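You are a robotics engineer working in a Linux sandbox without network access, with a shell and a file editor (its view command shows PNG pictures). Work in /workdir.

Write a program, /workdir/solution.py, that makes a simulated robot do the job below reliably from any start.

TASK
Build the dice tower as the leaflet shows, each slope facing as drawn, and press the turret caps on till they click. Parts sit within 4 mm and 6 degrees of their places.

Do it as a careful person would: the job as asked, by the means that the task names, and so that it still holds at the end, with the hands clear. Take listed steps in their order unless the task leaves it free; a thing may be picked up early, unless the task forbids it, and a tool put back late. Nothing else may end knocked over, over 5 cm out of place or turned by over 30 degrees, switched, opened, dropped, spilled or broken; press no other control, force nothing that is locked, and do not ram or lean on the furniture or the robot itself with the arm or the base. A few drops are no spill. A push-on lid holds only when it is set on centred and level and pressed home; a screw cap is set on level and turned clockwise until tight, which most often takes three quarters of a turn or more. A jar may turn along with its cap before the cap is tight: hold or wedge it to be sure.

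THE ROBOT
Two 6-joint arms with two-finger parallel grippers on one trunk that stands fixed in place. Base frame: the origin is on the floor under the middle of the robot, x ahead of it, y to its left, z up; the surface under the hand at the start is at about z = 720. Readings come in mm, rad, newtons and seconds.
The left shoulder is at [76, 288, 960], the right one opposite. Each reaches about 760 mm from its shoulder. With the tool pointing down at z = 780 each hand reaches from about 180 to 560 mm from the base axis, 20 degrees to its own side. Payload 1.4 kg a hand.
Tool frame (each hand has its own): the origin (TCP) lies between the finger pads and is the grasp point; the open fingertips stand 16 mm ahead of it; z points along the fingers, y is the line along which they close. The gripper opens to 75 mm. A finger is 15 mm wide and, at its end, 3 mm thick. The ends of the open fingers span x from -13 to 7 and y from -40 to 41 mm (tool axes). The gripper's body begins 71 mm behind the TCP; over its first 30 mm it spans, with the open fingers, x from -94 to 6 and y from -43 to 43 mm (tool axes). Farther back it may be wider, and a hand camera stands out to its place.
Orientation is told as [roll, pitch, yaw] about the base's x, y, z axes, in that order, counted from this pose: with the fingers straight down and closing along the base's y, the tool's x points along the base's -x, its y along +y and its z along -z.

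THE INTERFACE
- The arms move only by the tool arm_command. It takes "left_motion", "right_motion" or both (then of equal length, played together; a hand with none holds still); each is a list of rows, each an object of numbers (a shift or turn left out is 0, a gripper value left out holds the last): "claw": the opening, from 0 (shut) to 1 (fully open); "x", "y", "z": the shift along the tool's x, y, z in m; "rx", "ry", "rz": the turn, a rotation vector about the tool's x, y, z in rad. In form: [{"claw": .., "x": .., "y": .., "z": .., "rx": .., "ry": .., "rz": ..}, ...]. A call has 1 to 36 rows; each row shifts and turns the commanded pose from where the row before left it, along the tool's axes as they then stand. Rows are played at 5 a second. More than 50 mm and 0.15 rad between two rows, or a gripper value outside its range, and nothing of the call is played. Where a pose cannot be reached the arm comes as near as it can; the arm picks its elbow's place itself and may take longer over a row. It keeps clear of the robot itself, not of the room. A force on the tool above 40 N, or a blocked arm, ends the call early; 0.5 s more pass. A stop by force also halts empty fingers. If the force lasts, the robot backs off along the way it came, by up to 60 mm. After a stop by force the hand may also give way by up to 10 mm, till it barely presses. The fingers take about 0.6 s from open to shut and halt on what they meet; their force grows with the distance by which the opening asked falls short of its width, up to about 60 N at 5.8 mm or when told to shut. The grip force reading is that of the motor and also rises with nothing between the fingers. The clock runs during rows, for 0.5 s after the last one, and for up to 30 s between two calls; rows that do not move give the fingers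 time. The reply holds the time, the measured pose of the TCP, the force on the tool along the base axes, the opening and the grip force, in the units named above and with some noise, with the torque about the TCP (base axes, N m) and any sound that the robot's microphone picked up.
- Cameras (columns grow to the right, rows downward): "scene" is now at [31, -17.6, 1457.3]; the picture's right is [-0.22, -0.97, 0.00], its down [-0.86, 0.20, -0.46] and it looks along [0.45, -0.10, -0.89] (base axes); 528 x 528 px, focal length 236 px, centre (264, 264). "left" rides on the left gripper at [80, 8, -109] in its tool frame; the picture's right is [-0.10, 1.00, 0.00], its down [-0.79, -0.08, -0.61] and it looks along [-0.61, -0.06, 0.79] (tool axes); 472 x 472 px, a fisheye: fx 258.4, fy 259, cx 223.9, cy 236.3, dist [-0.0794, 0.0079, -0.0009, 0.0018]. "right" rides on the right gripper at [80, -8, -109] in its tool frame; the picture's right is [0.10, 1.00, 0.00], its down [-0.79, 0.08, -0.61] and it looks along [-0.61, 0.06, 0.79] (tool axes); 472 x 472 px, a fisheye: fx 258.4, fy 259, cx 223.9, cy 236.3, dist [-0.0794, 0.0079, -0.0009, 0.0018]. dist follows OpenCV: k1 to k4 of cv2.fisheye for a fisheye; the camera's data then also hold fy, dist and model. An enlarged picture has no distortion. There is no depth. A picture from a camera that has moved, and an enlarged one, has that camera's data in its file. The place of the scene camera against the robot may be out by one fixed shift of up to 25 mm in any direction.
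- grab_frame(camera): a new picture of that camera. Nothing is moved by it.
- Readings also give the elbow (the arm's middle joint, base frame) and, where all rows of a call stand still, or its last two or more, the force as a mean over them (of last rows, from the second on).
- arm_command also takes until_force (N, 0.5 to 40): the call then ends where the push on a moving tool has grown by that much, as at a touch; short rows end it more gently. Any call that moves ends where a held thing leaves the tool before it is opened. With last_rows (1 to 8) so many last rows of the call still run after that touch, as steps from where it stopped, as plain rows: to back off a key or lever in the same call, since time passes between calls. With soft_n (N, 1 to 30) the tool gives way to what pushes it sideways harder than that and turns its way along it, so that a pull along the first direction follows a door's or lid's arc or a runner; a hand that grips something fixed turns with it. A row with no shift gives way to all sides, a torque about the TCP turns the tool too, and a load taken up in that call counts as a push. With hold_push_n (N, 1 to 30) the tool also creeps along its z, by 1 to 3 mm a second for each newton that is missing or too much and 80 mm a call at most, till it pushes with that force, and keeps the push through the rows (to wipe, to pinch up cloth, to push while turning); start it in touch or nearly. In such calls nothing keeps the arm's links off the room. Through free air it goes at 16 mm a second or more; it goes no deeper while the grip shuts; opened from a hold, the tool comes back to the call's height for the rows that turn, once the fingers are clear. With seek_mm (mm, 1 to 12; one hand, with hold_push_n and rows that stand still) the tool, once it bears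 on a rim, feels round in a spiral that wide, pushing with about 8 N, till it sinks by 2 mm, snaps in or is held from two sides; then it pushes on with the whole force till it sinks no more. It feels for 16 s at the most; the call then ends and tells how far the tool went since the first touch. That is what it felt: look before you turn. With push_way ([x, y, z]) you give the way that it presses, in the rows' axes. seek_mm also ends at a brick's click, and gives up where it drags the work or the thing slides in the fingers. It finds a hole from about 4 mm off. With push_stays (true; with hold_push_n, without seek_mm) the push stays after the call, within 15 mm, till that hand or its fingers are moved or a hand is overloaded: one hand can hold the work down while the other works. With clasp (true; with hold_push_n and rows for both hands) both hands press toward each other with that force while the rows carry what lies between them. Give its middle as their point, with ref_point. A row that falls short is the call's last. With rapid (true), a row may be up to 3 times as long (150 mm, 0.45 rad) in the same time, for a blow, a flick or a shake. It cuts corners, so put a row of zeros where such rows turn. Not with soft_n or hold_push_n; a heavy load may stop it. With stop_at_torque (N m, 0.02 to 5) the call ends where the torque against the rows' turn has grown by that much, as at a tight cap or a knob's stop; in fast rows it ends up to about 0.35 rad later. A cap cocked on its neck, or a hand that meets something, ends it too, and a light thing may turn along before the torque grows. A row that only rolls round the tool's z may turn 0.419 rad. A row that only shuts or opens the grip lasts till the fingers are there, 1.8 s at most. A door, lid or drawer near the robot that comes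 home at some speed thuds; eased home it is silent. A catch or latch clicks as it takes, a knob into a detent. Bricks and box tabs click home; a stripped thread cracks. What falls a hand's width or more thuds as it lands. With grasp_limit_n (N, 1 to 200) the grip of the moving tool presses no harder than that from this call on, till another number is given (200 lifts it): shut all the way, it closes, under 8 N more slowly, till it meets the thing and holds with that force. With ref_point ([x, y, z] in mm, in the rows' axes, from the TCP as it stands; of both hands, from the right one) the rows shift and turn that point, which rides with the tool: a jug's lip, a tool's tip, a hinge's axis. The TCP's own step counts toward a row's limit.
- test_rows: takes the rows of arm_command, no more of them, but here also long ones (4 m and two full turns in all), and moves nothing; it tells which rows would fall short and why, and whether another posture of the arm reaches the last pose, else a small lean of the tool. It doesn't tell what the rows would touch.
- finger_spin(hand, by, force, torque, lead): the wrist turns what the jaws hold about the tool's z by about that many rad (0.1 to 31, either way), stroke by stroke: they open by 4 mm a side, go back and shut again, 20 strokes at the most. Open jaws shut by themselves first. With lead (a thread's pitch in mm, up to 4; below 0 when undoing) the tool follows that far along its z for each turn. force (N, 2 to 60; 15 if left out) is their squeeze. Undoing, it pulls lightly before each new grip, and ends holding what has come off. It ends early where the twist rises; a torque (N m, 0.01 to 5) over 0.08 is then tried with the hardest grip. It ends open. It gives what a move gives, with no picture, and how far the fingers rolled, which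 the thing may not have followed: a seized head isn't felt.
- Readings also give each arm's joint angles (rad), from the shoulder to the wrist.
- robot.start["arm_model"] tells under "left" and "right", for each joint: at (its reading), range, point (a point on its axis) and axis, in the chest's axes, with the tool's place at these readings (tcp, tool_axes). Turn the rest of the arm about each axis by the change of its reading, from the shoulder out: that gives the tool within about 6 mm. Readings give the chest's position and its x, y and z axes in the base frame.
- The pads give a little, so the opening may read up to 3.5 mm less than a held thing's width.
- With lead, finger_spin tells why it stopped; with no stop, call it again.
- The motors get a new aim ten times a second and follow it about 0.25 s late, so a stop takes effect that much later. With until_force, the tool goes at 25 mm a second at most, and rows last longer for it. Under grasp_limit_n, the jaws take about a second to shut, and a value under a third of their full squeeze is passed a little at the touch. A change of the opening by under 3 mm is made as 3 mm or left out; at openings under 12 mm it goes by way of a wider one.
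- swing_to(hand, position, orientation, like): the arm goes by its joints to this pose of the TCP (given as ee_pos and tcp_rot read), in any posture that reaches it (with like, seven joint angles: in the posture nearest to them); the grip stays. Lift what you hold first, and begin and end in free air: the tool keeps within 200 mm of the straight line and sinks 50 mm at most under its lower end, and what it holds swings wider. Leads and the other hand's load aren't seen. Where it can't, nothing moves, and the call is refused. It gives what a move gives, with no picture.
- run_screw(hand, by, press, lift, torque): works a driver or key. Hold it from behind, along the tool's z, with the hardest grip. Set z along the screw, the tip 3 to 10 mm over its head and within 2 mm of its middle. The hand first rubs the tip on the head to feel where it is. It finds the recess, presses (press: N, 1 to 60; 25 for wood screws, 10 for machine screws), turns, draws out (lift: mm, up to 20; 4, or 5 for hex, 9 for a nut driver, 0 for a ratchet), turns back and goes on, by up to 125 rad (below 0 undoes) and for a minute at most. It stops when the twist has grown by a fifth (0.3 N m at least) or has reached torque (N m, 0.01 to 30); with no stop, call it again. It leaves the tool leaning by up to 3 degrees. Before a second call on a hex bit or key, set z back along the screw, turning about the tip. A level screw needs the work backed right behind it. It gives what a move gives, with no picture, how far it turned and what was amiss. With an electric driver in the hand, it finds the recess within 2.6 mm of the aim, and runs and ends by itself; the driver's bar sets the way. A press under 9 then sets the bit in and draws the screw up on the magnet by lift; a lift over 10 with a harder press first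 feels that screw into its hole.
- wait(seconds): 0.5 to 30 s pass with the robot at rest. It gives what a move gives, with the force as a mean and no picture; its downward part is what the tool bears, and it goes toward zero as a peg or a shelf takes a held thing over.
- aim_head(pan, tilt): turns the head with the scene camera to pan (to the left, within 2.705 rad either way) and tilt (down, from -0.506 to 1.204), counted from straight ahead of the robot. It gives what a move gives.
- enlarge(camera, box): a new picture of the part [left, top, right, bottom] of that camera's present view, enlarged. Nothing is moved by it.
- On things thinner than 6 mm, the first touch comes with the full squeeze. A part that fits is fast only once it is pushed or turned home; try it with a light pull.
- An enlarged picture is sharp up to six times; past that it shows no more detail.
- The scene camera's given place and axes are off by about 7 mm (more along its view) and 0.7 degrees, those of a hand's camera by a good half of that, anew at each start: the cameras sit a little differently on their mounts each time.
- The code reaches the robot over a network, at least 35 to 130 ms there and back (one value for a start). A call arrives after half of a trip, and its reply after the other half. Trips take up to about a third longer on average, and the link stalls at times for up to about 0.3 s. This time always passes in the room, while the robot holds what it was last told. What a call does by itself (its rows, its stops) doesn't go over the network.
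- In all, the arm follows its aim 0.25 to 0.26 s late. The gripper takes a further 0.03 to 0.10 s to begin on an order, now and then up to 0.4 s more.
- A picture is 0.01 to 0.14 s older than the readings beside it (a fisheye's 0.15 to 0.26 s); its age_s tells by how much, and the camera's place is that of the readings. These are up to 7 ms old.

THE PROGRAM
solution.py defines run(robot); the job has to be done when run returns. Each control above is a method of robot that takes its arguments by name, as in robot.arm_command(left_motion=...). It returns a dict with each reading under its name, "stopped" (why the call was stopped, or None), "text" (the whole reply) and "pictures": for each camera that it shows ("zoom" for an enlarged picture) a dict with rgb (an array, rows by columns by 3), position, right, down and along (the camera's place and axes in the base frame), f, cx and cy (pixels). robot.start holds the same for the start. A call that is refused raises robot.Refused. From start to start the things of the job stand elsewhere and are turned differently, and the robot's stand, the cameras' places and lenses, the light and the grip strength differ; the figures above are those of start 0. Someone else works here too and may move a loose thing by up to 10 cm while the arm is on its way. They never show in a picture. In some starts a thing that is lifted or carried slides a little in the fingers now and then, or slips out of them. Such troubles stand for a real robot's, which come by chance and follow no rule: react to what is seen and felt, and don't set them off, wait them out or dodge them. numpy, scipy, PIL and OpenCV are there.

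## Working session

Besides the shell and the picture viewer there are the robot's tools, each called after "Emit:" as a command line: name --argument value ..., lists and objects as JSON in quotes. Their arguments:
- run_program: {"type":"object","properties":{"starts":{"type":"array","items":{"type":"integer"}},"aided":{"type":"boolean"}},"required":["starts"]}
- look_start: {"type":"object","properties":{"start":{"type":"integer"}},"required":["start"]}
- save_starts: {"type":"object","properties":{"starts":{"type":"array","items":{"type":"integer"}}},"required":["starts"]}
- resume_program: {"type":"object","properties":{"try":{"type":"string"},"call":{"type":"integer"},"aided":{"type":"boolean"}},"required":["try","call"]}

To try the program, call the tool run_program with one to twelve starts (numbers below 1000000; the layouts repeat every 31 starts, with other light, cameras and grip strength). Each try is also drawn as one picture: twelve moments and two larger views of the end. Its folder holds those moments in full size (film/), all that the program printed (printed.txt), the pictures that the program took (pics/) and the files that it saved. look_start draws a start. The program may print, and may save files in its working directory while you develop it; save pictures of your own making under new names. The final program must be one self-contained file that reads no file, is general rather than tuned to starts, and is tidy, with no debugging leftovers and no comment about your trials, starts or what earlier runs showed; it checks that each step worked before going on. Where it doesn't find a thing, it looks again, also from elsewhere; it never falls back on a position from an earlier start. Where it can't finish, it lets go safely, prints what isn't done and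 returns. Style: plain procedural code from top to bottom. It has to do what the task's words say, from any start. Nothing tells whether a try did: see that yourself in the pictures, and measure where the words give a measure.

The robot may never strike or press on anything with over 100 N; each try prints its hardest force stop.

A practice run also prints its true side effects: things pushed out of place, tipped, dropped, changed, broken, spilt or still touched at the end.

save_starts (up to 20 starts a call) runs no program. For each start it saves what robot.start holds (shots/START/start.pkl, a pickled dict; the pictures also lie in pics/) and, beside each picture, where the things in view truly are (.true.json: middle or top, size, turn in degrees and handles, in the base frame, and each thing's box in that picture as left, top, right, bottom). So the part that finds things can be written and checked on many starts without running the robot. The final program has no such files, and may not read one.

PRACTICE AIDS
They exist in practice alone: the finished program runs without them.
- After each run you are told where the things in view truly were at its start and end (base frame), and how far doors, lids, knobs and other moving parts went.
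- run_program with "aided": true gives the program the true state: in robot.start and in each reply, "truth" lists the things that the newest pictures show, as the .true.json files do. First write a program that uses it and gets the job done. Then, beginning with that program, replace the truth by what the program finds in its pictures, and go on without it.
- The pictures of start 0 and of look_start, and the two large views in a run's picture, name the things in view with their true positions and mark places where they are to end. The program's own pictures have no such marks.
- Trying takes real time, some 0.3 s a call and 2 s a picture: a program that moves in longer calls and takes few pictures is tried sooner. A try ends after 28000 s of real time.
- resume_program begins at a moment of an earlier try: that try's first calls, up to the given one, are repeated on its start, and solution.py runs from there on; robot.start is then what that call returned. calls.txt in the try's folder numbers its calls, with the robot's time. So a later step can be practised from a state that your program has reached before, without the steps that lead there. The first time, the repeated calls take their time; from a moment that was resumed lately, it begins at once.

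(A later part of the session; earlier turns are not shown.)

View /workdir/v/a.png

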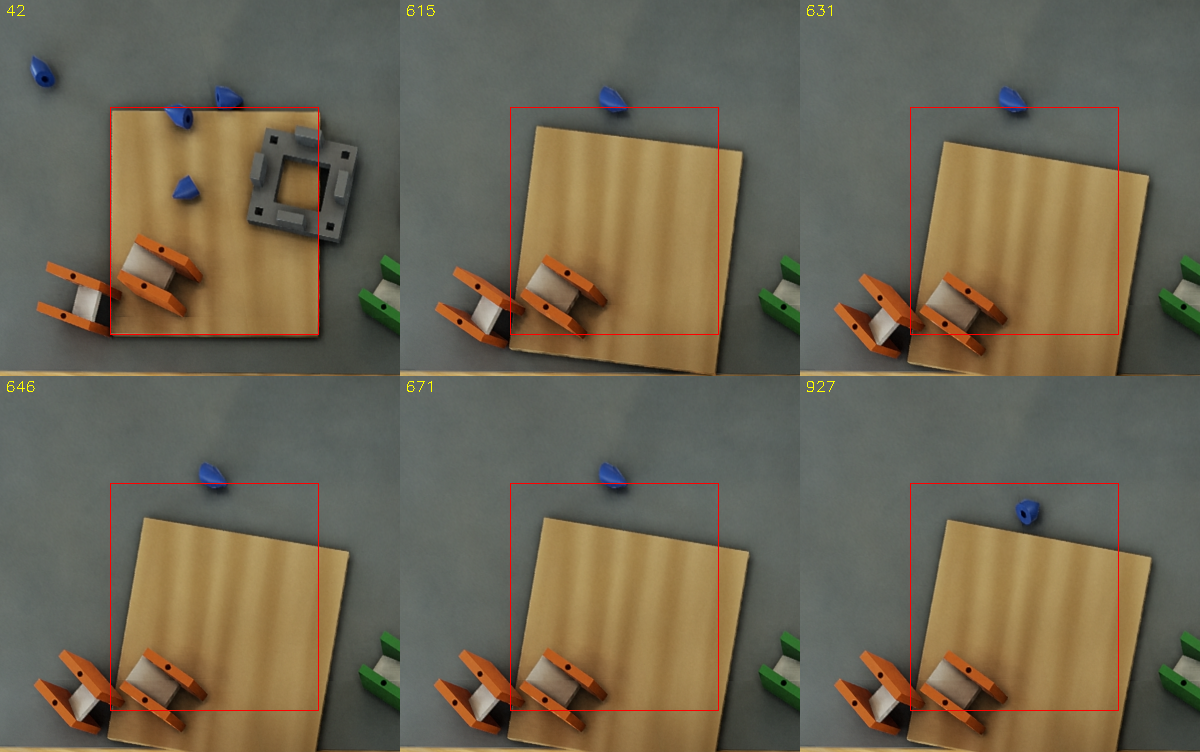

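```bash
cd /workdir && wc -l src/*.py && cat src/0_head.py src/1_parts.py
```

```text
   100 src/0_head.py
   213 src/1_parts.py
   211 src/2_vision.py
   280 src/3_find.py
   217 src/4_arm.py
   139 src/5_room.py
   122 src/6_look.py
   167 src/7_plan.py
   200 src/8_track.py
   472 src/9_job.py
  2121 total
"""Builds the dice tower of the leaflet.

Every part is found by fitting its edge model to the pictures. The base is set down where both
arms reach it well. Each part is then taken, lined up over its place under the eyes of both hand
cameras, lowered and checked. Lengths are in mm, angles in rad, and poses are 4 x 4 matrices.
"""
from itertools import product

import cv2
import numpy as np
from scipy.optimize import least_squares
from scipy.spatial import ConvexHull
from scipy.spatial.transform import Rotation

TABLE = 720.0
BOARD = 8.0
X, Y, Z = 0, 1, 2
UP = np.array([0.0, 0.0, 1.0])
SIGNS = (-1, 1)


class Record:
    """A plain set of named values."""

    def __init__(self, **values):
        self.__dict__.update(values)


class Trouble(Exception):
    """A step did not work as it should."""


class Replan(Exception):
    """A part lies otherwise than the plan assumed."""


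world = Record()


# ---------------------------------------------------------------- poses

def shift(x=0.0, y=0.0, z=0.0):
    T = np.eye(4)
    T[:3, 3] = x, y, z
    return T


def turn(axis, angle):
    """A turn about one axis; an array of angles gives an array of poses."""
    T = np.tile(np.eye(4), np.shape(angle) + (1, 1))
    i, j = (axis + 1) % 3, (axis + 2) % 3
    T[..., i, i] = T[..., j, j] = np.cos(angle)
    T[..., j, i] = np.sin(angle)
    T[..., i, j] = -np.sin(angle)
    return T


def inverse(T):
    out = T.copy()
    out[..., :3, :3] = np.swapaxes(T[..., :3, :3], -1, -2)
    out[..., :3, 3] = -np.einsum("...ij,...j->...i", out[..., :3, :3], T[..., :3, 3])
    return out


def moved(T, points):
    points = np.asarray(points, float)
    if points.ndim == 1:
        return T[..., :3, :3] @ points + T[..., :3, 3]
    return points @ np.swapaxes(T[..., :3, :3], -1, -2) + T[..., None, :3, 3]


def lifted(pose, height):
    return shift(0, 0, height) @ pose


def from_step(step):
    """The pose of six numbers: a shift and a rotation vector."""
    T = shift(*step[:3])
    T[:3, :3] = Rotation.from_rotvec(step[3:]).as_matrix()
    return T


def to_step(T):
    return np.r_[T[:3, 3], Rotation.from_matrix(T[:3, :3]).as_rotvec()]


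def length(v):
    return np.linalg.norm(v, axis=-1)


def unit(v):
    return v / (length(v)[..., None] + 1e-12)


def heading(T):
    return np.arctan2(T[1, 0], T[0, 0])


def spins(count, axis=Z):
    return turn(axis, np.arange(count) * 2 * np.pi / count)


# ---------------------------------------------------------------- models of the parts

def solid(points, paint=None):
    """A convex piece: its planes, its edges with the normals on both sides, and spots on its faces."""
    points = np.array(points, float)
    hull = ConvexHull(points)
    normals = hull.equations[:, :3]
    lines = [(points[corners[k - 1]], points[corners[k - 2]], normals[i], normals[j])
             for i, (corners, beside) in enumerate(zip(hull.simplices, hull.neighbors))
             for k, j in enumerate(beside) if j > i and normals[i] @ normals[j] < 0.9999]
    planes = hull.equations[np.unique(hull.equations.round(4) + 0.0, axis=0, return_index=True)[1]]
    corners = points[hull.simplices]
    areas = length(np.cross(corners[:, 1] - corners[:, 0], corners[:, 2] - corners[:, 0]))
    dice = np.random.default_rng(0)
    faces = dice.choice(len(areas), min(int(hull.area / 16) + 1, 12000), p=areas / areas.sum())
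    spots = np.einsum("ni,nij->nj", dice.dirichlet((1, 1, 1), len(faces)), corners[faces])
    return Record(planes=planes, points=points, lines=lines, spots=spots, normals=normals[faces], paint=paint,
                  volume=hull.volume)


def block(xs, ys, zs, paint=None):
    return solid(list(product(xs, ys, zs)), paint)


def prism(profile, ys, paint):
    return solid([(x, y, z) for x, z in profile for y in ys], paint)


def rod(x, y, profile, paint=None):
    return solid([(x + r * np.cos(a), y + r * np.sin(a), z)
                  for r, z in profile for a in np.arange(24) * np.pi / 12], paint)


def outline(points, side=1):
    """The rim of a hole or patch in a level face that looks up (side 1) or down (-1)."""
    points = np.array(points, float)
    return Record(planes=None, lines=[(a, b, side * UP, side * UP) for a, b in zip(points, np.roll(points, -1, 0))])


def square(x, y, z, half, side=1):
    return outline([(x + a * half, y + b * half, z) for a, b in ((-1, -1), (1, -1), (1, 1), (-1, 1))], side)


def circle(x, y, z, radius, side=1):
    return outline([(x + radius * np.cos(a), y + radius * np.sin(a), z) for a in np.arange(16) * np.pi / 8], side)


def inside(solids, points):
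    hit = np.zeros(len(points), bool)
    for piece in solids:
        hit |= (points @ piece.planes[:, :3].T + piece.planes[:, 3]).max(1) < 0
    return hit


def model(pieces, spacing=2.0):
    """Joins pieces: points along the edges that show, spots on the outer faces, and boxes to keep clear of."""
    solids = [piece for piece in pieces if piece.planes is not None]
    rows = []
    for piece in pieces:
        for a, b, left, right in piece.lines:
            count = max(1, round(length(b - a) / spacing))
            rows += [np.r_[a + (b - a) * (k + 0.5) / count, unit(b - a), left, right] for k in range(count)]
    edges, along, left, right = np.split(np.array(rows), 4, axis=1)
    bend = (left * right).sum(1)
    filled = sum(inside(solids, edges + 0.1 * (i * left + j * right)) for i, j in ((1, 1), (1, -1), (-1, 1)))
    keep = (bend > 0.9999) | (filled % 2 == 0) | (bend > 0.3) & ~inside(solids, edges + 0.1 * (left + right))
    spots = np.vstack([piece.spots for piece in solids])
    normals = np.vstack([piece.normals for piece in solids])
    paints = np.concatenate([[piece.paint] * len(piece.spots) for piece in solids])
    outer = np.random.default_rng(0).permutation(np.flatnonzero(~inside(solids, spots + 0.1 * normals)))
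    corners, volumes = np.vstack([piece.points for piece in solids]), [piece.volume for piece in solids]
    return Record(solids=solids, edges=edges[keep], along=along[keep], left=left[keep], right=right[keep],
                  smooth=((bend > 0.8) & (bend < 0.9999))[keep],
                  spots=spots[outer], normals=normals[outer], paints=paints[outer],
                  corners=corners, middle=(corners.min(0) + corners.max(0)) / 2,
                  radius=length(np.ptp(corners, axis=0)) / 2, volume=sum(volumes),
                  balance=np.average([piece.points.mean(0) for piece in solids], 0, volumes),
                  boxes=np.array([(piece.points.min(0), piece.points.max(0)) for piece in solids]))


def base_pieces():
    pieces = [block((-62, 62), (-62, 62), (3, 23), "brown"), block((62, 170), (-52, 52), (3, 9.4), "felt"),
              block((170, 186), (-52, 52), (3, 9), "brown"), block((-50, 174), (-50, 50), (0, 3), "brown")]
    pieces[-1].lines = []
    for s in SIGNS:
        pieces += [block((62, 170.7), (s * 52, s * 62), (3, 29.8), "brown"),
                   block((170.7, 178), (s * 57.5, s * 62), (3, 29.8), "brown"),
                   block((178, 186), (s * 52, s * 62), (3, 29.8), "brown"),
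                   rod(0, s * 23.5, [(3, 23), (3, 143), (1.5, 145)], "dowel"),
                   square(45, s * 45, 23, 9.3), square(-45, s * 45, 23, 9.3)]
    return pieces


def slope_model(paint, profile):
    pieces = [prism(profile, (-18, 18), "pale")]
    for s in SIGNS:
        pieces += [block((-33, 33), (s * 18, s * 29), (0, 44), paint),
                   circle(0, s * 23.5, 44, 3.65), circle(0, s * 23.5, 0, 3.65, -1)]
    return model(pieces)


def post_model():
    pieces = [block((-9, 9), (-9, 9), (0, 14), "wood"), block((-4.5, 4.5), (-4.5, 4.5), (14, 150), "wood"),
              rod(0, 0, [(4, 150), (4, 168.5), (2.3, 171)], "wood")]
    for a, b in product(SIGNS, SIGNS):
        pieces.append(solid([(a * x, b * y, z) for z, *sides in ((14, 2.55, 9), (147, 2.55, 9), (150, 3.55, 8.3))
                             for x in sides for y in sides], "wood"))
    return model(pieces)


def plate_model(paint, half, thick, height, foot=(3, 6), head=(3, 6), notch=(0, 0)):
    """An upright plate with cut corners and perhaps a notch in its lower edge."""
    side = [(half - foot[0], 0), (half, foot[1]), (half, height - head[1]), (half - head[0], height)]
    ys = (-thick / 2, thick / 2)
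    if not notch[0]:
        return model([prism([(s * x, z) for s in SIGNS for x, z in side], ys, paint)])
    legs = [prism([(s * x, z) for x, z in side + [(notch[0], height), (notch[0], 0)]], ys, paint) for s in SIGNS]
    return model(legs + [block((-notch[0], notch[0]), ys, (notch[1], height), paint)])


def crown_model():
    pieces = [square(a * 45, b * 45, z, 4.8, side) for a, b in product(SIGNS, SIGNS) for z, side in ((10, 1), (0, -1))]
    for s in SIGNS:
        pieces += [block((-58, 58), (s * 30, s * 58), (0, 10), "grey"), block((s * 30, s * 58), (-30, 30), (0, 10), "grey"),
                   block((-16, 16), (s * 46, s * 58), (10, 26), "grey"), block((s * 46, s * 58), (-16, 16), (10, 26), "grey")]
    return model(pieces)


def cap_model():
    return model([rod(0, 0, [(11, 0), (11, 13), (1.3, 30.5)], "blue"), circle(0, 0, 0, 4.1, -1)], 1.5)


def rack_model(stock):
    pieces = [block((-40, 240), (-120, 120), (0, BOARD), "board"), block((-20, 20), (-102.5, 102.5), (BOARD, 22), "board")]
    return model(pieces + [solid(moved(pose, piece.points), piece.paint)
                           for kind, pose in stock for piece in KINDS[kind].model.solids], 5.0)


def finger_model(side):
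    """In the tool's frame, with the fingers shut. Only the edges of its tapered end are looked for."""
    sections = [(16, -5.3, 0, 2.8), (4, -16.6, 0, 5), (-8, -27.4, 0.7, 7), (-22, -39.8, 1.5, 12.1),
                (-38, -55.3, 2.7, 19.4), (-52, -72, 3.5, 26), (-71, -94, 3.5, 24)]
    rings = [[(x, side * y, z) for x in (back, 5.6) for y in (inner, outer)] for z, back, inner, outer in sections]
    pieces = [solid(a + b) for a, b in zip(rings, rings[1:])]
    for piece in pieces[4:]:
        piece.lines = []
    return model(pieces)


def hand_model():
    return model([block((-94, 6), (-45, 45), (-101, -71)), block((-78, -10), (-34, 34), (-200, -101)),
                  block((-10, 82), (-16, 16), (-150, -125)), block((82, 108), (-24, 24), (-142, -111))], 50)


def kind_of(shape, paint=None, folds=1, rests=(), lookalikes=(), rise=55, berth=0):
    """folds: how many turns about its z look the same; rests: how it may lie other than upright; lookalikes: turns
    about its middle that leave its outline much the same; rise: how far the hand has to go up to be clear of it;
    berth: the further room that an arm has to leave around it."""
    about = shift(*shape.middle)
    return Record(model=shape, paint=paint, folds=folds, rests=[np.eye(4), *rests], rise=rise, berth=berth,
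                  lookalikes=[about @ flip @ inverse(about) for flip in lookalikes])


UPRIGHT, OVER, BACKWARD, FLAT, PRONE = np.eye(4), turn(X, np.pi), turn(Z, np.pi), turn(X, np.pi / 2), turn(Y, np.pi / 2)
SIDEWAYS = [FLAT, inverse(FLAT), PRONE, inverse(PRONE)]
TUMBLED, FLIPS = [OVER, *SIDEWAYS], [BACKWARD, OVER, BACKWARD @ OVER]
KINDS = dict(
    base=kind_of(model(base_pieces(), 3.0), "brown"),
    ramp=kind_of(slope_model("green", [(-33, 0), (-33, 36), (33, 1), (33, 0)]), "green", 1, TUMBLED, FLIPS),
    chute=kind_of(slope_model("orange", [(-33, 43.5), (8, 20), (5.5, 15.7), (-33, 37.8)]), "orange", 1, TUMBLED, FLIPS),
    post=kind_of(post_model(), "wood", 4, [PRONE], [OVER], 85),
    wall=kind_of(plate_model("brick", 40, 4, 133), "brick", 2, [FLAT]),
    window=kind_of(plate_model("glass", 40, 4, 133), "glass", 2, [FLAT]),
    gate=kind_of(plate_model("red", 40, 4, 133, notch=(24, 36)), "red", 2, [FLAT], [OVER]),
    crown=kind_of(crown_model(), "grey", 4, [OVER]),
    cap=kind_of(cap_model(), "blue", 12, [PRONE, turn(Y, 2.08)]),
    fence=kind_of(plate_model("yellow", 56.5, 6, 34, (3, 4), (3, 4)), "yellow", 2, [FLAT]))

PANELS = ("wall", "window", "gate")
STOCK = ([("post", shift(0, y, BOARD)) for y in (82.5, 27.5, -27.5, -82.5)]
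         + [("wall", shift(180, y, BOARD)) for y in (82.5, 27.5, -27.5, -82.5)]
         + [("fence", shift(65, 42.5, BOARD) @ turn(Z, np.pi / 2))])
KINDS.update(rack=kind_of(rack_model([]), "board"), full_rack=kind_of(rack_model(STOCK), "board"),
             leaflet=kind_of(model([block((0, 160), (-200, 200), (0, 250))], 50)),
             mast=kind_of(model([block((-60, 70), (-50, 50), (0, 800))], 50), berth=25),
             clutter=kind_of(model([block((180, 900), (-700, 700), (0, 160))], 200)),
             hand=kind_of(hand_model(), berth=25),
             finger_a=kind_of(finger_model(-1), berth=25), finger_b=kind_of(finger_model(1), berth=25),
             limb=kind_of(model([block((-45, 45), (-45, 45), (-30, 280))], 50), berth=25))


def step_of(kind, seat, entries, span, within, guides=(), aside=(0, 0), lean=1.0):
    """seat: the part's pose on the base; entries: the heights over it at which it meets what guides it; span: half
    the width of that fit; within: how exactly it has to meet; guides: the corners whose posts it fits on or between."""
    return Record(kind=kind, seat=seat, entries=entries, span=span, within=within, guides=guides, aside=aside, lean=lean)


# The leaflet's steps. The base's x runs from the tower to the tray, and an unturned slope falls along it.
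CORNERS = ((45, 45), (-45, 45), (45, -45), (-45, -45))
CROSSWISE = turn(Z, np.pi / 2)
STEPS = [step_of("ramp", shift(0, 0, 23), [122], 24, 0.7),
         step_of("chute", shift(0, 0, 67) @ BACKWARD, [78], 24, 0.7),
         step_of("chute", shift(0, 0, 111), [34], 24, 0.7),
         *[step_of("post", shift(x, y, 8), [15], 12, 0.35, aside=(x / 2, y / 2)) for x, y in CORNERS],
         step_of("wall", shift(0, 45, 23), [156, 135], 40, 0.6, CORNERS[:2]),
         step_of("wall", shift(-45, 0, 23) @ CROSSWISE, [156, 135], 40, 0.6, CORNERS[1::2]),
         step_of("window", shift(0, -45, 23), [156, 135], 40, 0.6, CORNERS[2:]),
         step_of("gate", shift(45, 0, 23) @ CROSSWISE, [156, 135], 40, 0.6, CORNERS[::2]),
         step_of("crown", shift(0, 0, 158), [21], 55, 0.75, CORNERS),
         *[step_of("cap", shift(x, y, 168), [11], 0, 0.55, [(x, y)], lean=0.42) for x, y in CORNERS],
         step_of("fence", shift(174.3, 0, 9) @ CROSSWISE, [21], 55, 0.5)]
```

```bash
cd /workdir && cat src/4_arm.py src/5_room.py
```

```text
# ---------------------------------------------------------------- the arms

AXES = (Z, Y, Y, Y, X, Z)
LINKS = (shift(20), shift(0, 0, 264), shift(-60, 0, 245), shift(0, 0, 74), shift(), shift(44, 0, 166.3))
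LOWEST = np.array([-1.7, -0.9, 0.42, -1.5, -1.5, -2.02])
HIGHEST = np.array([1.7, 2.0, 2.7, 1.5, 1.5, 2.02])
STIFFNESS = np.array([80e3, 80e3, 80e3, 11e3, 11e3, 11e3])
# How far a joint trails its aim when it turns back and when it turns on, and how widely it lands.
TRAIL = np.array([(-5.5, -22, -21, -16, -13, -10), (5.5, 21, 15, 13.5, 13, 10)]) / 1000
SCATTER = np.array([1.7, 3.3, 4.5, 3.7, 2.0, 2.3]) / 1000
# By what share of a row the joints of the wrist lag behind the others.
LAG = np.array([0, 0, 0, 0.6, 0.65, 0.65])
DOWN = np.diag([-1.0, 1.0, -1.0, 1.0])
OPEN, EMPTY = 75.0, 0.4
NEWTONS_PER_MM3 = 1.1e-5


def new_arm(name, side):
    """offsets: true joint angles less those read; mount: the camera in the tool's frame; grip: the held part in it."""
    return Record(name=name, side=side, root=shift(60, 300 * side, 960), offsets=np.zeros(6), trail=TRAIL.copy(),
                  mount=None, reading=None, aim=None, gap=OPEN, held=None, grip=None)


def other(arm):
    return next(item for item in world.arms if item is not arm)


def arm_frames(arm, joints):
    """The frame at each joint and, last, that of the tool."""
    frames = [np.broadcast_to(arm.root, joints.shape[:-1] + (4, 4))]
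    for k, (axis, onward) in enumerate(zip(AXES, LINKS)):
        frames.append(frames[-1] @ turn(axis, joints[..., k]) @ onward)
    return frames


def tool_pose(arm, joints):
    return arm_frames(arm, joints)[-1]


def joints_now(arm):
    return arm.reading + arm.offsets


def hand_pose(arm):
    return tool_pose(arm, joints_now(arm))


def joints_for(arm, pose):
    """The joint angles for poses of the tool; nan where a pose is too far away."""
    wrist = moved(pose, -LINKS[5][:3, 3]) - arm.root[:3, 3]
    bearing = np.arctan2(wrist[..., 1], wrist[..., 0])
    local = turn(Z, -bearing) @ pose
    lean, pitch = -np.arcsin(local[..., 1, 2].clip(-1, 1)), np.arctan2(local[..., 0, 2], local[..., 2, 2]) % (2 * np.pi)
    rest = turn(X, -lean) @ turn(Y, -pitch) @ local
    x = np.hypot(wrist[..., 0], wrist[..., 1]) - LINKS[0][0, 3] - LINKS[3][2, 3] * np.sin(pitch)
    z = wrist[..., 2] - LINKS[3][2, 3] * np.cos(pitch)
    upper, fore = LINKS[1][2, 3], length(LINKS[2][:3, 3])
    cosine = (x ** 2 + z ** 2 - upper ** 2 - fore ** 2) / (2 * upper * fore)
    bend = np.arccos(np.where(np.abs(cosine) <= 1, cosine, np.nan))
    shoulder = np.arctan2(x, z) - np.arctan2(fore * np.sin(bend), upper + fore * np.cos(bend))
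    elbow = bend - np.arctan2(LINKS[2][0, 3], LINKS[2][2, 3])
    return np.stack([bearing, shoulder, elbow, pitch - shoulder - elbow, lean, np.arctan2(rest[..., 1, 0], rest[..., 0, 0])], -1)


def leeway(arm, joints):
    """How far the joints are from the nearest end of their ranges; below zero where they are out of range."""
    reading = joints - arm.offsets
    return np.nan_to_num(np.minimum(reading - LOWEST, HIGHEST - reading).min(-1), nan=-1.0)


def jacobian(arm, joints, point):
    """How a point that rides with the tool, given in the tool's frame, shifts and turns with each joint."""
    *frames, tool = arm_frames(arm, joints)
    axes = np.stack([frame[..., :3, axis] for frame, axis in zip(frames, AXES)], -2)
    levers = moved(tool, point)[..., None, :] - np.stack([frame[..., :3, 3] for frame in frames], -2)
    return np.swapaxes(np.concatenate([np.cross(axes, levers), axes], -1), -1, -2)


def strain(arm, joints, force, point):
    """How far the joints have to be aimed beyond where they are, to push with a force at a point of the tool."""
    return force @ jacobian(arm, joints, point)[..., :3, :] / STIFFNESS


def load_strain(arm, joints):
    if arm.held is None:
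        return np.zeros_like(joints)
    shape = KINDS[arm.held.kind].model
    return strain(arm, joints, NEWTONS_PER_MM3 * shape.volume * UP, moved(arm.grip, shape.balance))


def read_pose(reply, arm):
    roll, pitch, yaw = reply[arm.name + "_tcp_rot"]
    return shift(*reply[arm.name + "_ee_pos"]) @ turn(Z, yaw) @ turn(Y, pitch) @ turn(X, roll) @ DOWN


def note(reply):
    """Takes over the readings of a reply."""
    world.clicks += "click" in reply["text"]
    for arm in world.arms:
        arm.reading, arm.gap = joints_for(arm, read_pose(reply, arm)), reply[arm.name + "_finger_gap"]
        if arm.held is not None:
            arm.held.pose = hand_pose(arm) @ arm.grip
    return reply


def aim_afresh(arm):
    """Aims the arm at where it is, so that its aim is known."""
    aim = arm.reading + arm.trail.mean(0) + load_strain(arm, joints_now(arm))
    pose = tool_pose(arm, aim)
    angles = Rotation.from_matrix((pose @ DOWN)[:3, :3]).as_euler("xyz")
    try:
        note(world.robot.swing_to(hand=arm.name, position=pose[:3, 3].tolist(), orientation=angles.tolist()))
        arm.aim = aim
    except world.robot.Refused:
        arm.aim = arm.reading


def send(arm, aims, gap=None):
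    """Plays joint aims as rows. Raises Trouble if the robot stops or falls short on the way."""
    rows, pose = [], tool_pose(arm, arm.aim)
    for aim in aims:
        step = to_step(inverse(pose) @ tool_pose(arm, aim))
        count = int(max(length(step[:3]) / 45, length(step[3:]) / 0.135)) + 1
        for after in tool_pose(arm, np.linspace(arm.aim, aim, count + 1)[1:]):
            step = to_step(inverse(pose) @ after) / (1000, 1000, 1000, 1, 1, 1)
            rows.append(dict(zip(("x", "y", "z", "rx", "ry", "rz"), step.tolist())))
            pose = after
        arm.aim = aim
    if gap is not None:
        rows[0]["claw"] = float(np.clip(gap / OPEN, 0, 1))
    for first in range(0, len(rows), 36):
        try:
            reply = note(world.robot.arm_command(**{arm.name + "_motion": rows[first:first + 36]}))
            stopped = reply["stopped"] or "out of reach" * ("out of reach" in reply["text"])
        except world.robot.Refused as refusal:
            stopped = f"refused: {refusal}"
        if stopped:
            aim_afresh(arm)
            raise Trouble(f"the {arm.name} arm did not get there ({stopped})")


def follow(arm, path, beyond=0.0, free=True):
    """Goes through joint angles, one a row. Each joint is aimed ahead by what it trails, and slackened at the end.

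    beyond is a further strain, for pushing. A move through free air also teaches how far the joints trail.
    """
    points = np.vstack([joints_now(arm), path])
    if leeway(arm, points[1:]).min() < min(leeway(arm, points[0]), 0) - 0.015:
        raise Trouble(f"the {arm.name} arm cannot reach so far")
    ways = np.sign(np.diff(points, axis=0)) * (np.ptp(points, axis=0) > 0.001)
    aims = points[1:] - arm.offsets + load_strain(arm, points[1:]) + arm.trail.mean(0) + beyond
    ahead = aims + ways * (arm.trail[1] - arm.trail[0]) / 2
    ahead[:-1] += LAG * np.diff(ahead, axis=0)
    send(arm, np.clip([*ahead, *[ahead[-1]] * 3, aims[-1]], LOWEST - 0.025, HIGHEST + 0.025))
    if free:
        miss = points[-1] - joints_now(arm)
        if np.abs(miss).max() > 0.12:
            aim_afresh(arm)
            raise Trouble(f"something holds the {arm.name} arm back")
        arm.trail += 0.35 * np.clip(miss, -0.012, 0.012) * (ways[-1] == np.array([[-1], [1]]))


def eased(count):
    """Shares of a way, in so many rows, that start and end slowly."""
    return (1 - np.cos(np.pi * np.arange(1, count + 1) / count)) / 2


def swing(arm, start, goal):
    """The rows of a straight way in the joints."""
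    poses = tool_pose(arm, np.linspace(start, goal, 9))
    steps = np.array([to_step(step) for step in inverse(poses[:-1]) @ poses[1:]])
    count = int(max(length(steps[:, :3]).sum() / 28, length(steps[:, 3:]).sum() / 0.09)) + 2
    return start + eased(count)[:, None] * (goal - start)


def line(arm, goal, pace):
    """The rows of a straight way of the tool to a pose, with about so many mm in each."""
    start = hand_pose(arm)
    step = to_step(inverse(start) @ goal)
    count = int(max(length(step[:3]) / pace, length(step[3:]) / 0.08)) + 1
    return joints_for(arm, np.array([start @ from_step(step * share) for share in eased(count)]))


def glide(arm, goal, pace=14.0, **options):
    follow(arm, line(arm, goal, pace), **options)


def set_fingers(arm, gap):
    send(arm, [arm.aim] * 4, gap)


JOINT_SETS = [np.flatnonzero(used) for used in product((0, 1), repeat=6)][1:]


def line_up(arm, goal, point, weights, within):
    """Nudges the tool to a pose till the weighted error of a point of it is within bounds; tells that error.

    A joint that is moved lands a little off and the others stay put, so each nudge moves as few as will do.
    """
    for attempt in range(12):
        pose, joints = hand_pose(arm), joints_now(arm)
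        error = weights @ np.r_[moved(goal, point) - moved(pose, point), to_step(goal @ inverse(pose))[3:]]
        if length(error) < within * (1 + attempt / 12):
            break
        effect, options = weights @ jacobian(arm, joints, point), []
        for used in JOINT_SETS:
            change = np.zeros(6)
            change[used] = np.linalg.lstsq(effect[:, used], error, rcond=None)[0]
            left, spread = length(error - effect @ change), effect[:, used] * (SCATTER[used] + 0.03 * np.abs(change[used]))
            if left < 0.75 * length(error) and leeway(arm, joints + change) > min(leeway(arm, joints), 0) - 0.01:
                options.append((left ** 2 + 0.6 * (spread ** 2).sum(), joints + change))
        if not options:
            break
        follow(arm, [min(options, key=lambda item: item[0])[1]])
    return length(error)


# ---------------------------------------------------------------- keeping clear

MARGIN = 28.0
LEVERS = np.array([500, 500, 420, 300, 240, 140])
FINGER = KINDS["finger_b"].model
FINGER_POINTS = np.vstack([FINGER.edges[::2], FINGER.spots[:90], FINGER.corners])
HAND_BALLS = np.array([(x, y, -86, 17) for x in np.linspace(-83, -7, 6) for y in np.linspace(-33, 33, 5)]
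                      + [(-44, 0, z, 37) for z in range(-125, -200, -24)]
                      + [(x, 0, -137, 17) for x in (0, 22, 44, 66)] + [(92, y, -125, 20) for y in (-9, 9)], float)
HAND_OUTLINE = np.array([(x, 0, z, 1.0) for x, z in ((5.6, 16), (-5.3, 16), (-16.6, 4), (-72, -52), (-96, -71), (106, -111))])


def finger_things(pose, gap):
    return [new_thing(kind, pose @ shift(0, side * gap / 2)) for kind, side in (("finger_a", -1), ("finger_b", 1))]


def arm_things(arm, joints=None):
    frames = arm_frames(arm, joints_now(arm) if joints is None else joints)
    return finger_things(frames[6], arm.gap) + [new_thing("hand", frames[6])] + [
        new_thing("limb", frames[k] @ shift(0, 0, -250)) for k in (2, 3)]


def obstacles(arm):
    return [thing for thing in world.things if thing is not arm.held] + arm_things(other(arm))


def hand_balls(gap):
    """Balls that stand for the hand, as rows of place and radius in the tool's frame."""
    finger = np.c_[FINGER_POINTS + (0, gap / 2, 0), np.zeros(len(FINGER_POINTS))]
    return np.vstack([finger, finger * (1, -1, 1, 1), HAND_BALLS])


def distances(points, things, limit):
    """How far the points are from the nearest of the things, up to a limit."""
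    least = np.full(points.shape[:-1], float(limit))
    for thing in things:
        shape, berth = KINDS[thing.kind].model, KINDS[thing.kind].berth
        middle = moved(thing.pose, shape.middle)
        close = np.einsum("...i,...i->...", points - middle, points - middle) < (shape.radius + berth + limit) ** 2
        if close.any():
            least[close] = np.minimum(least[close], box_distances(points[close], thing.pose, shape.boxes) - berth)
    return least


def clearance(arm, joints, gap, things, carried=None, floor=True):
    """For each row of joint angles, how far the arm and what it carries stay from the things and the table."""
    frames, balls = arm_frames(arm, joints), hand_balls(gap)
    if carried is not None:
        shape = KINDS[carried.kind].model
        outside = moved(arm.grip, np.vstack([shape.spots[:120], shape.edges[::len(shape.edges) // 100 + 1]]))
        balls = np.vstack([balls, np.c_[outside, np.zeros(len(outside))]])
    forearm = np.array([(0, 0, z, 48.0) for z in range(-250, 51, 50)])
    points = np.concatenate([moved(frames[6], balls[:, :3]), moved(frames[3], forearm[:, :3])], -2)
    radii = np.r_[balls[:, 3], forearm[:, 3]]
    room = points[..., 2] - ground(points, 6) + (1.5 if floor else 50)
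    for some, limit in ((radii == 0, MARGIN + 5), (radii > 0, 110)):
        room[:, some] = np.minimum(room[:, some], distances(points[:, some], things, limit))
    return (room - radii).min(-1)


def span(a, b):
    return length((a - b) * LEVERS)


def route(arm, goal):
    """Joint angles to go through, so that the arm comes to the goal by a short way with room to spare."""
    start, things = joints_now(arm), obstacles(arm)
    at_ends = clearance(arm, np.array([start, goal]), arm.gap, things, arm.held) - 2

    def free(a, b):
        steps = np.linspace(a, b, int(span(a, b) / 18) + 2)
        wanted = np.minimum(np.minimum(at_ends[0] + 0.1 * span(steps, start), at_ends[1] + 0.1 * span(steps, goal)), MARGIN)
        return all((clearance(arm, steps[k::4], arm.gap, things, arm.held) >= wanted[k::4]).all()
                   for k in (2, 0, 1, 3) if k < len(steps))

    if free(start, goal):
        return [goal]
    trees, ways = [[(0.0, [start])], [(0.0, [goal])]], []
    for attempt in range(600):
        if len(ways) * attempt > 200:
            break
        share = np.clip(world.dice.uniform(-0.3, 1.3), 0, 1)
        via = start + share * (goal - start) + (world.dice.normal(size=6) * 30 - (0, 45, 20, 0, 0, 0)) * (1.5 + attempt / 40) / LEVERS
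        via = np.clip(via, LOWEST + arm.offsets + 0.03, HIGHEST + arm.offsets - 0.03)
        if clearance(arm, via[None], arm.gap, things, arm.held)[0] < min(MARGIN, at_ends.min() + 5):
            continue
        reached = []
        for tree in trees:
            ranked = sorted(tree, key=lambda node: 0.6 * node[0] + span(node[1][-1], via))[:3]
            for cost, path in ranked:
                if free(path[-1], via):
                    tree.append((cost + span(path[-1], via) + 60, path + [via]))
                    reached.append(tree[-1])
                    break
        if len(reached) == 2:
            ways.append((reached[0][0] + reached[1][0], reached[0][1][1:-1] + reached[1][1][::-1]))
    if not ways:
        raise Trouble(f"no free way for the {arm.name} arm")
    return min(ways, key=lambda way: way[0])[1]


def travel(arm, goal):
    if leeway(arm, goal) < -0.015:
        raise Trouble(f"the {arm.name} arm cannot reach so far")
    stops = [joints_now(arm), *route(arm, goal)]
    follow(arm, np.vstack([swing(arm, a, b) for a, b in zip(stops, stops[1:])]))


def park(arm):
    """Takes the arm out to its own side, where it hides nothing from the head."""
    rest = np.array([0.9 * arm.side, 0.3, 1.4, 1.3, 0, 0])
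    if span(joints_now(arm), rest) > 60:
        travel(arm, rest)


def viewpoints(arm, point, nearest, farthest, things, room):
    """Joint angles that bring the point before the hand's camera with room around the arm, and the camera's places."""
    count, dice = 1200, world.dice
    toward = np.arctan2(*(point - arm.root[:3, 3])[1::-1])
    sight = turn(Z, toward + dice.uniform(-1.3, 1.3, count)) @ turn(Y, dice.uniform(-1.35, -0.1, count)) @ DOWN
    eyes = point - dice.uniform(nearest, farthest, (count, 1)) * sight[:, :3, 2]
    poses = sight @ turn(Z, dice.uniform(-0.8, 0.8, count)) @ turn(Y, 0.25)
    poses[:, :3, 3] = eyes - poses[:, :3, :3] @ arm.mount[:3, 3]
    joints = joints_for(arm, poses)
    i = np.flatnonzero(leeway(arm, joints) > 0.12)[:220]
    i = i[clearance(arm, joints[i], arm.gap, things) > min(room, MARGIN)]
    i = i[(distances(moved(poses[i], HAND_BALLS[:, :3]), things, room + 40) - HAND_BALLS[:, 3]).min(-1) > room]
    return joints[i], eyes[i]


def share_in_sight(eyes, points, things):
    """For each eye, the share of the points that none of the things hide."""
    pairs = np.repeat(eyes, len(points), 0), np.tile(points, (len(eyes), 1))
    clear = np.ones(len(pairs[0]), bool)
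    for thing in things:
        clear[clear] = ~hidden(KINDS[thing.kind].model.solids, *(moved(inverse(thing.pose), ends[clear]) for ends in pairs))
    return clear.reshape(len(eyes), len(points)).mean(1)
```

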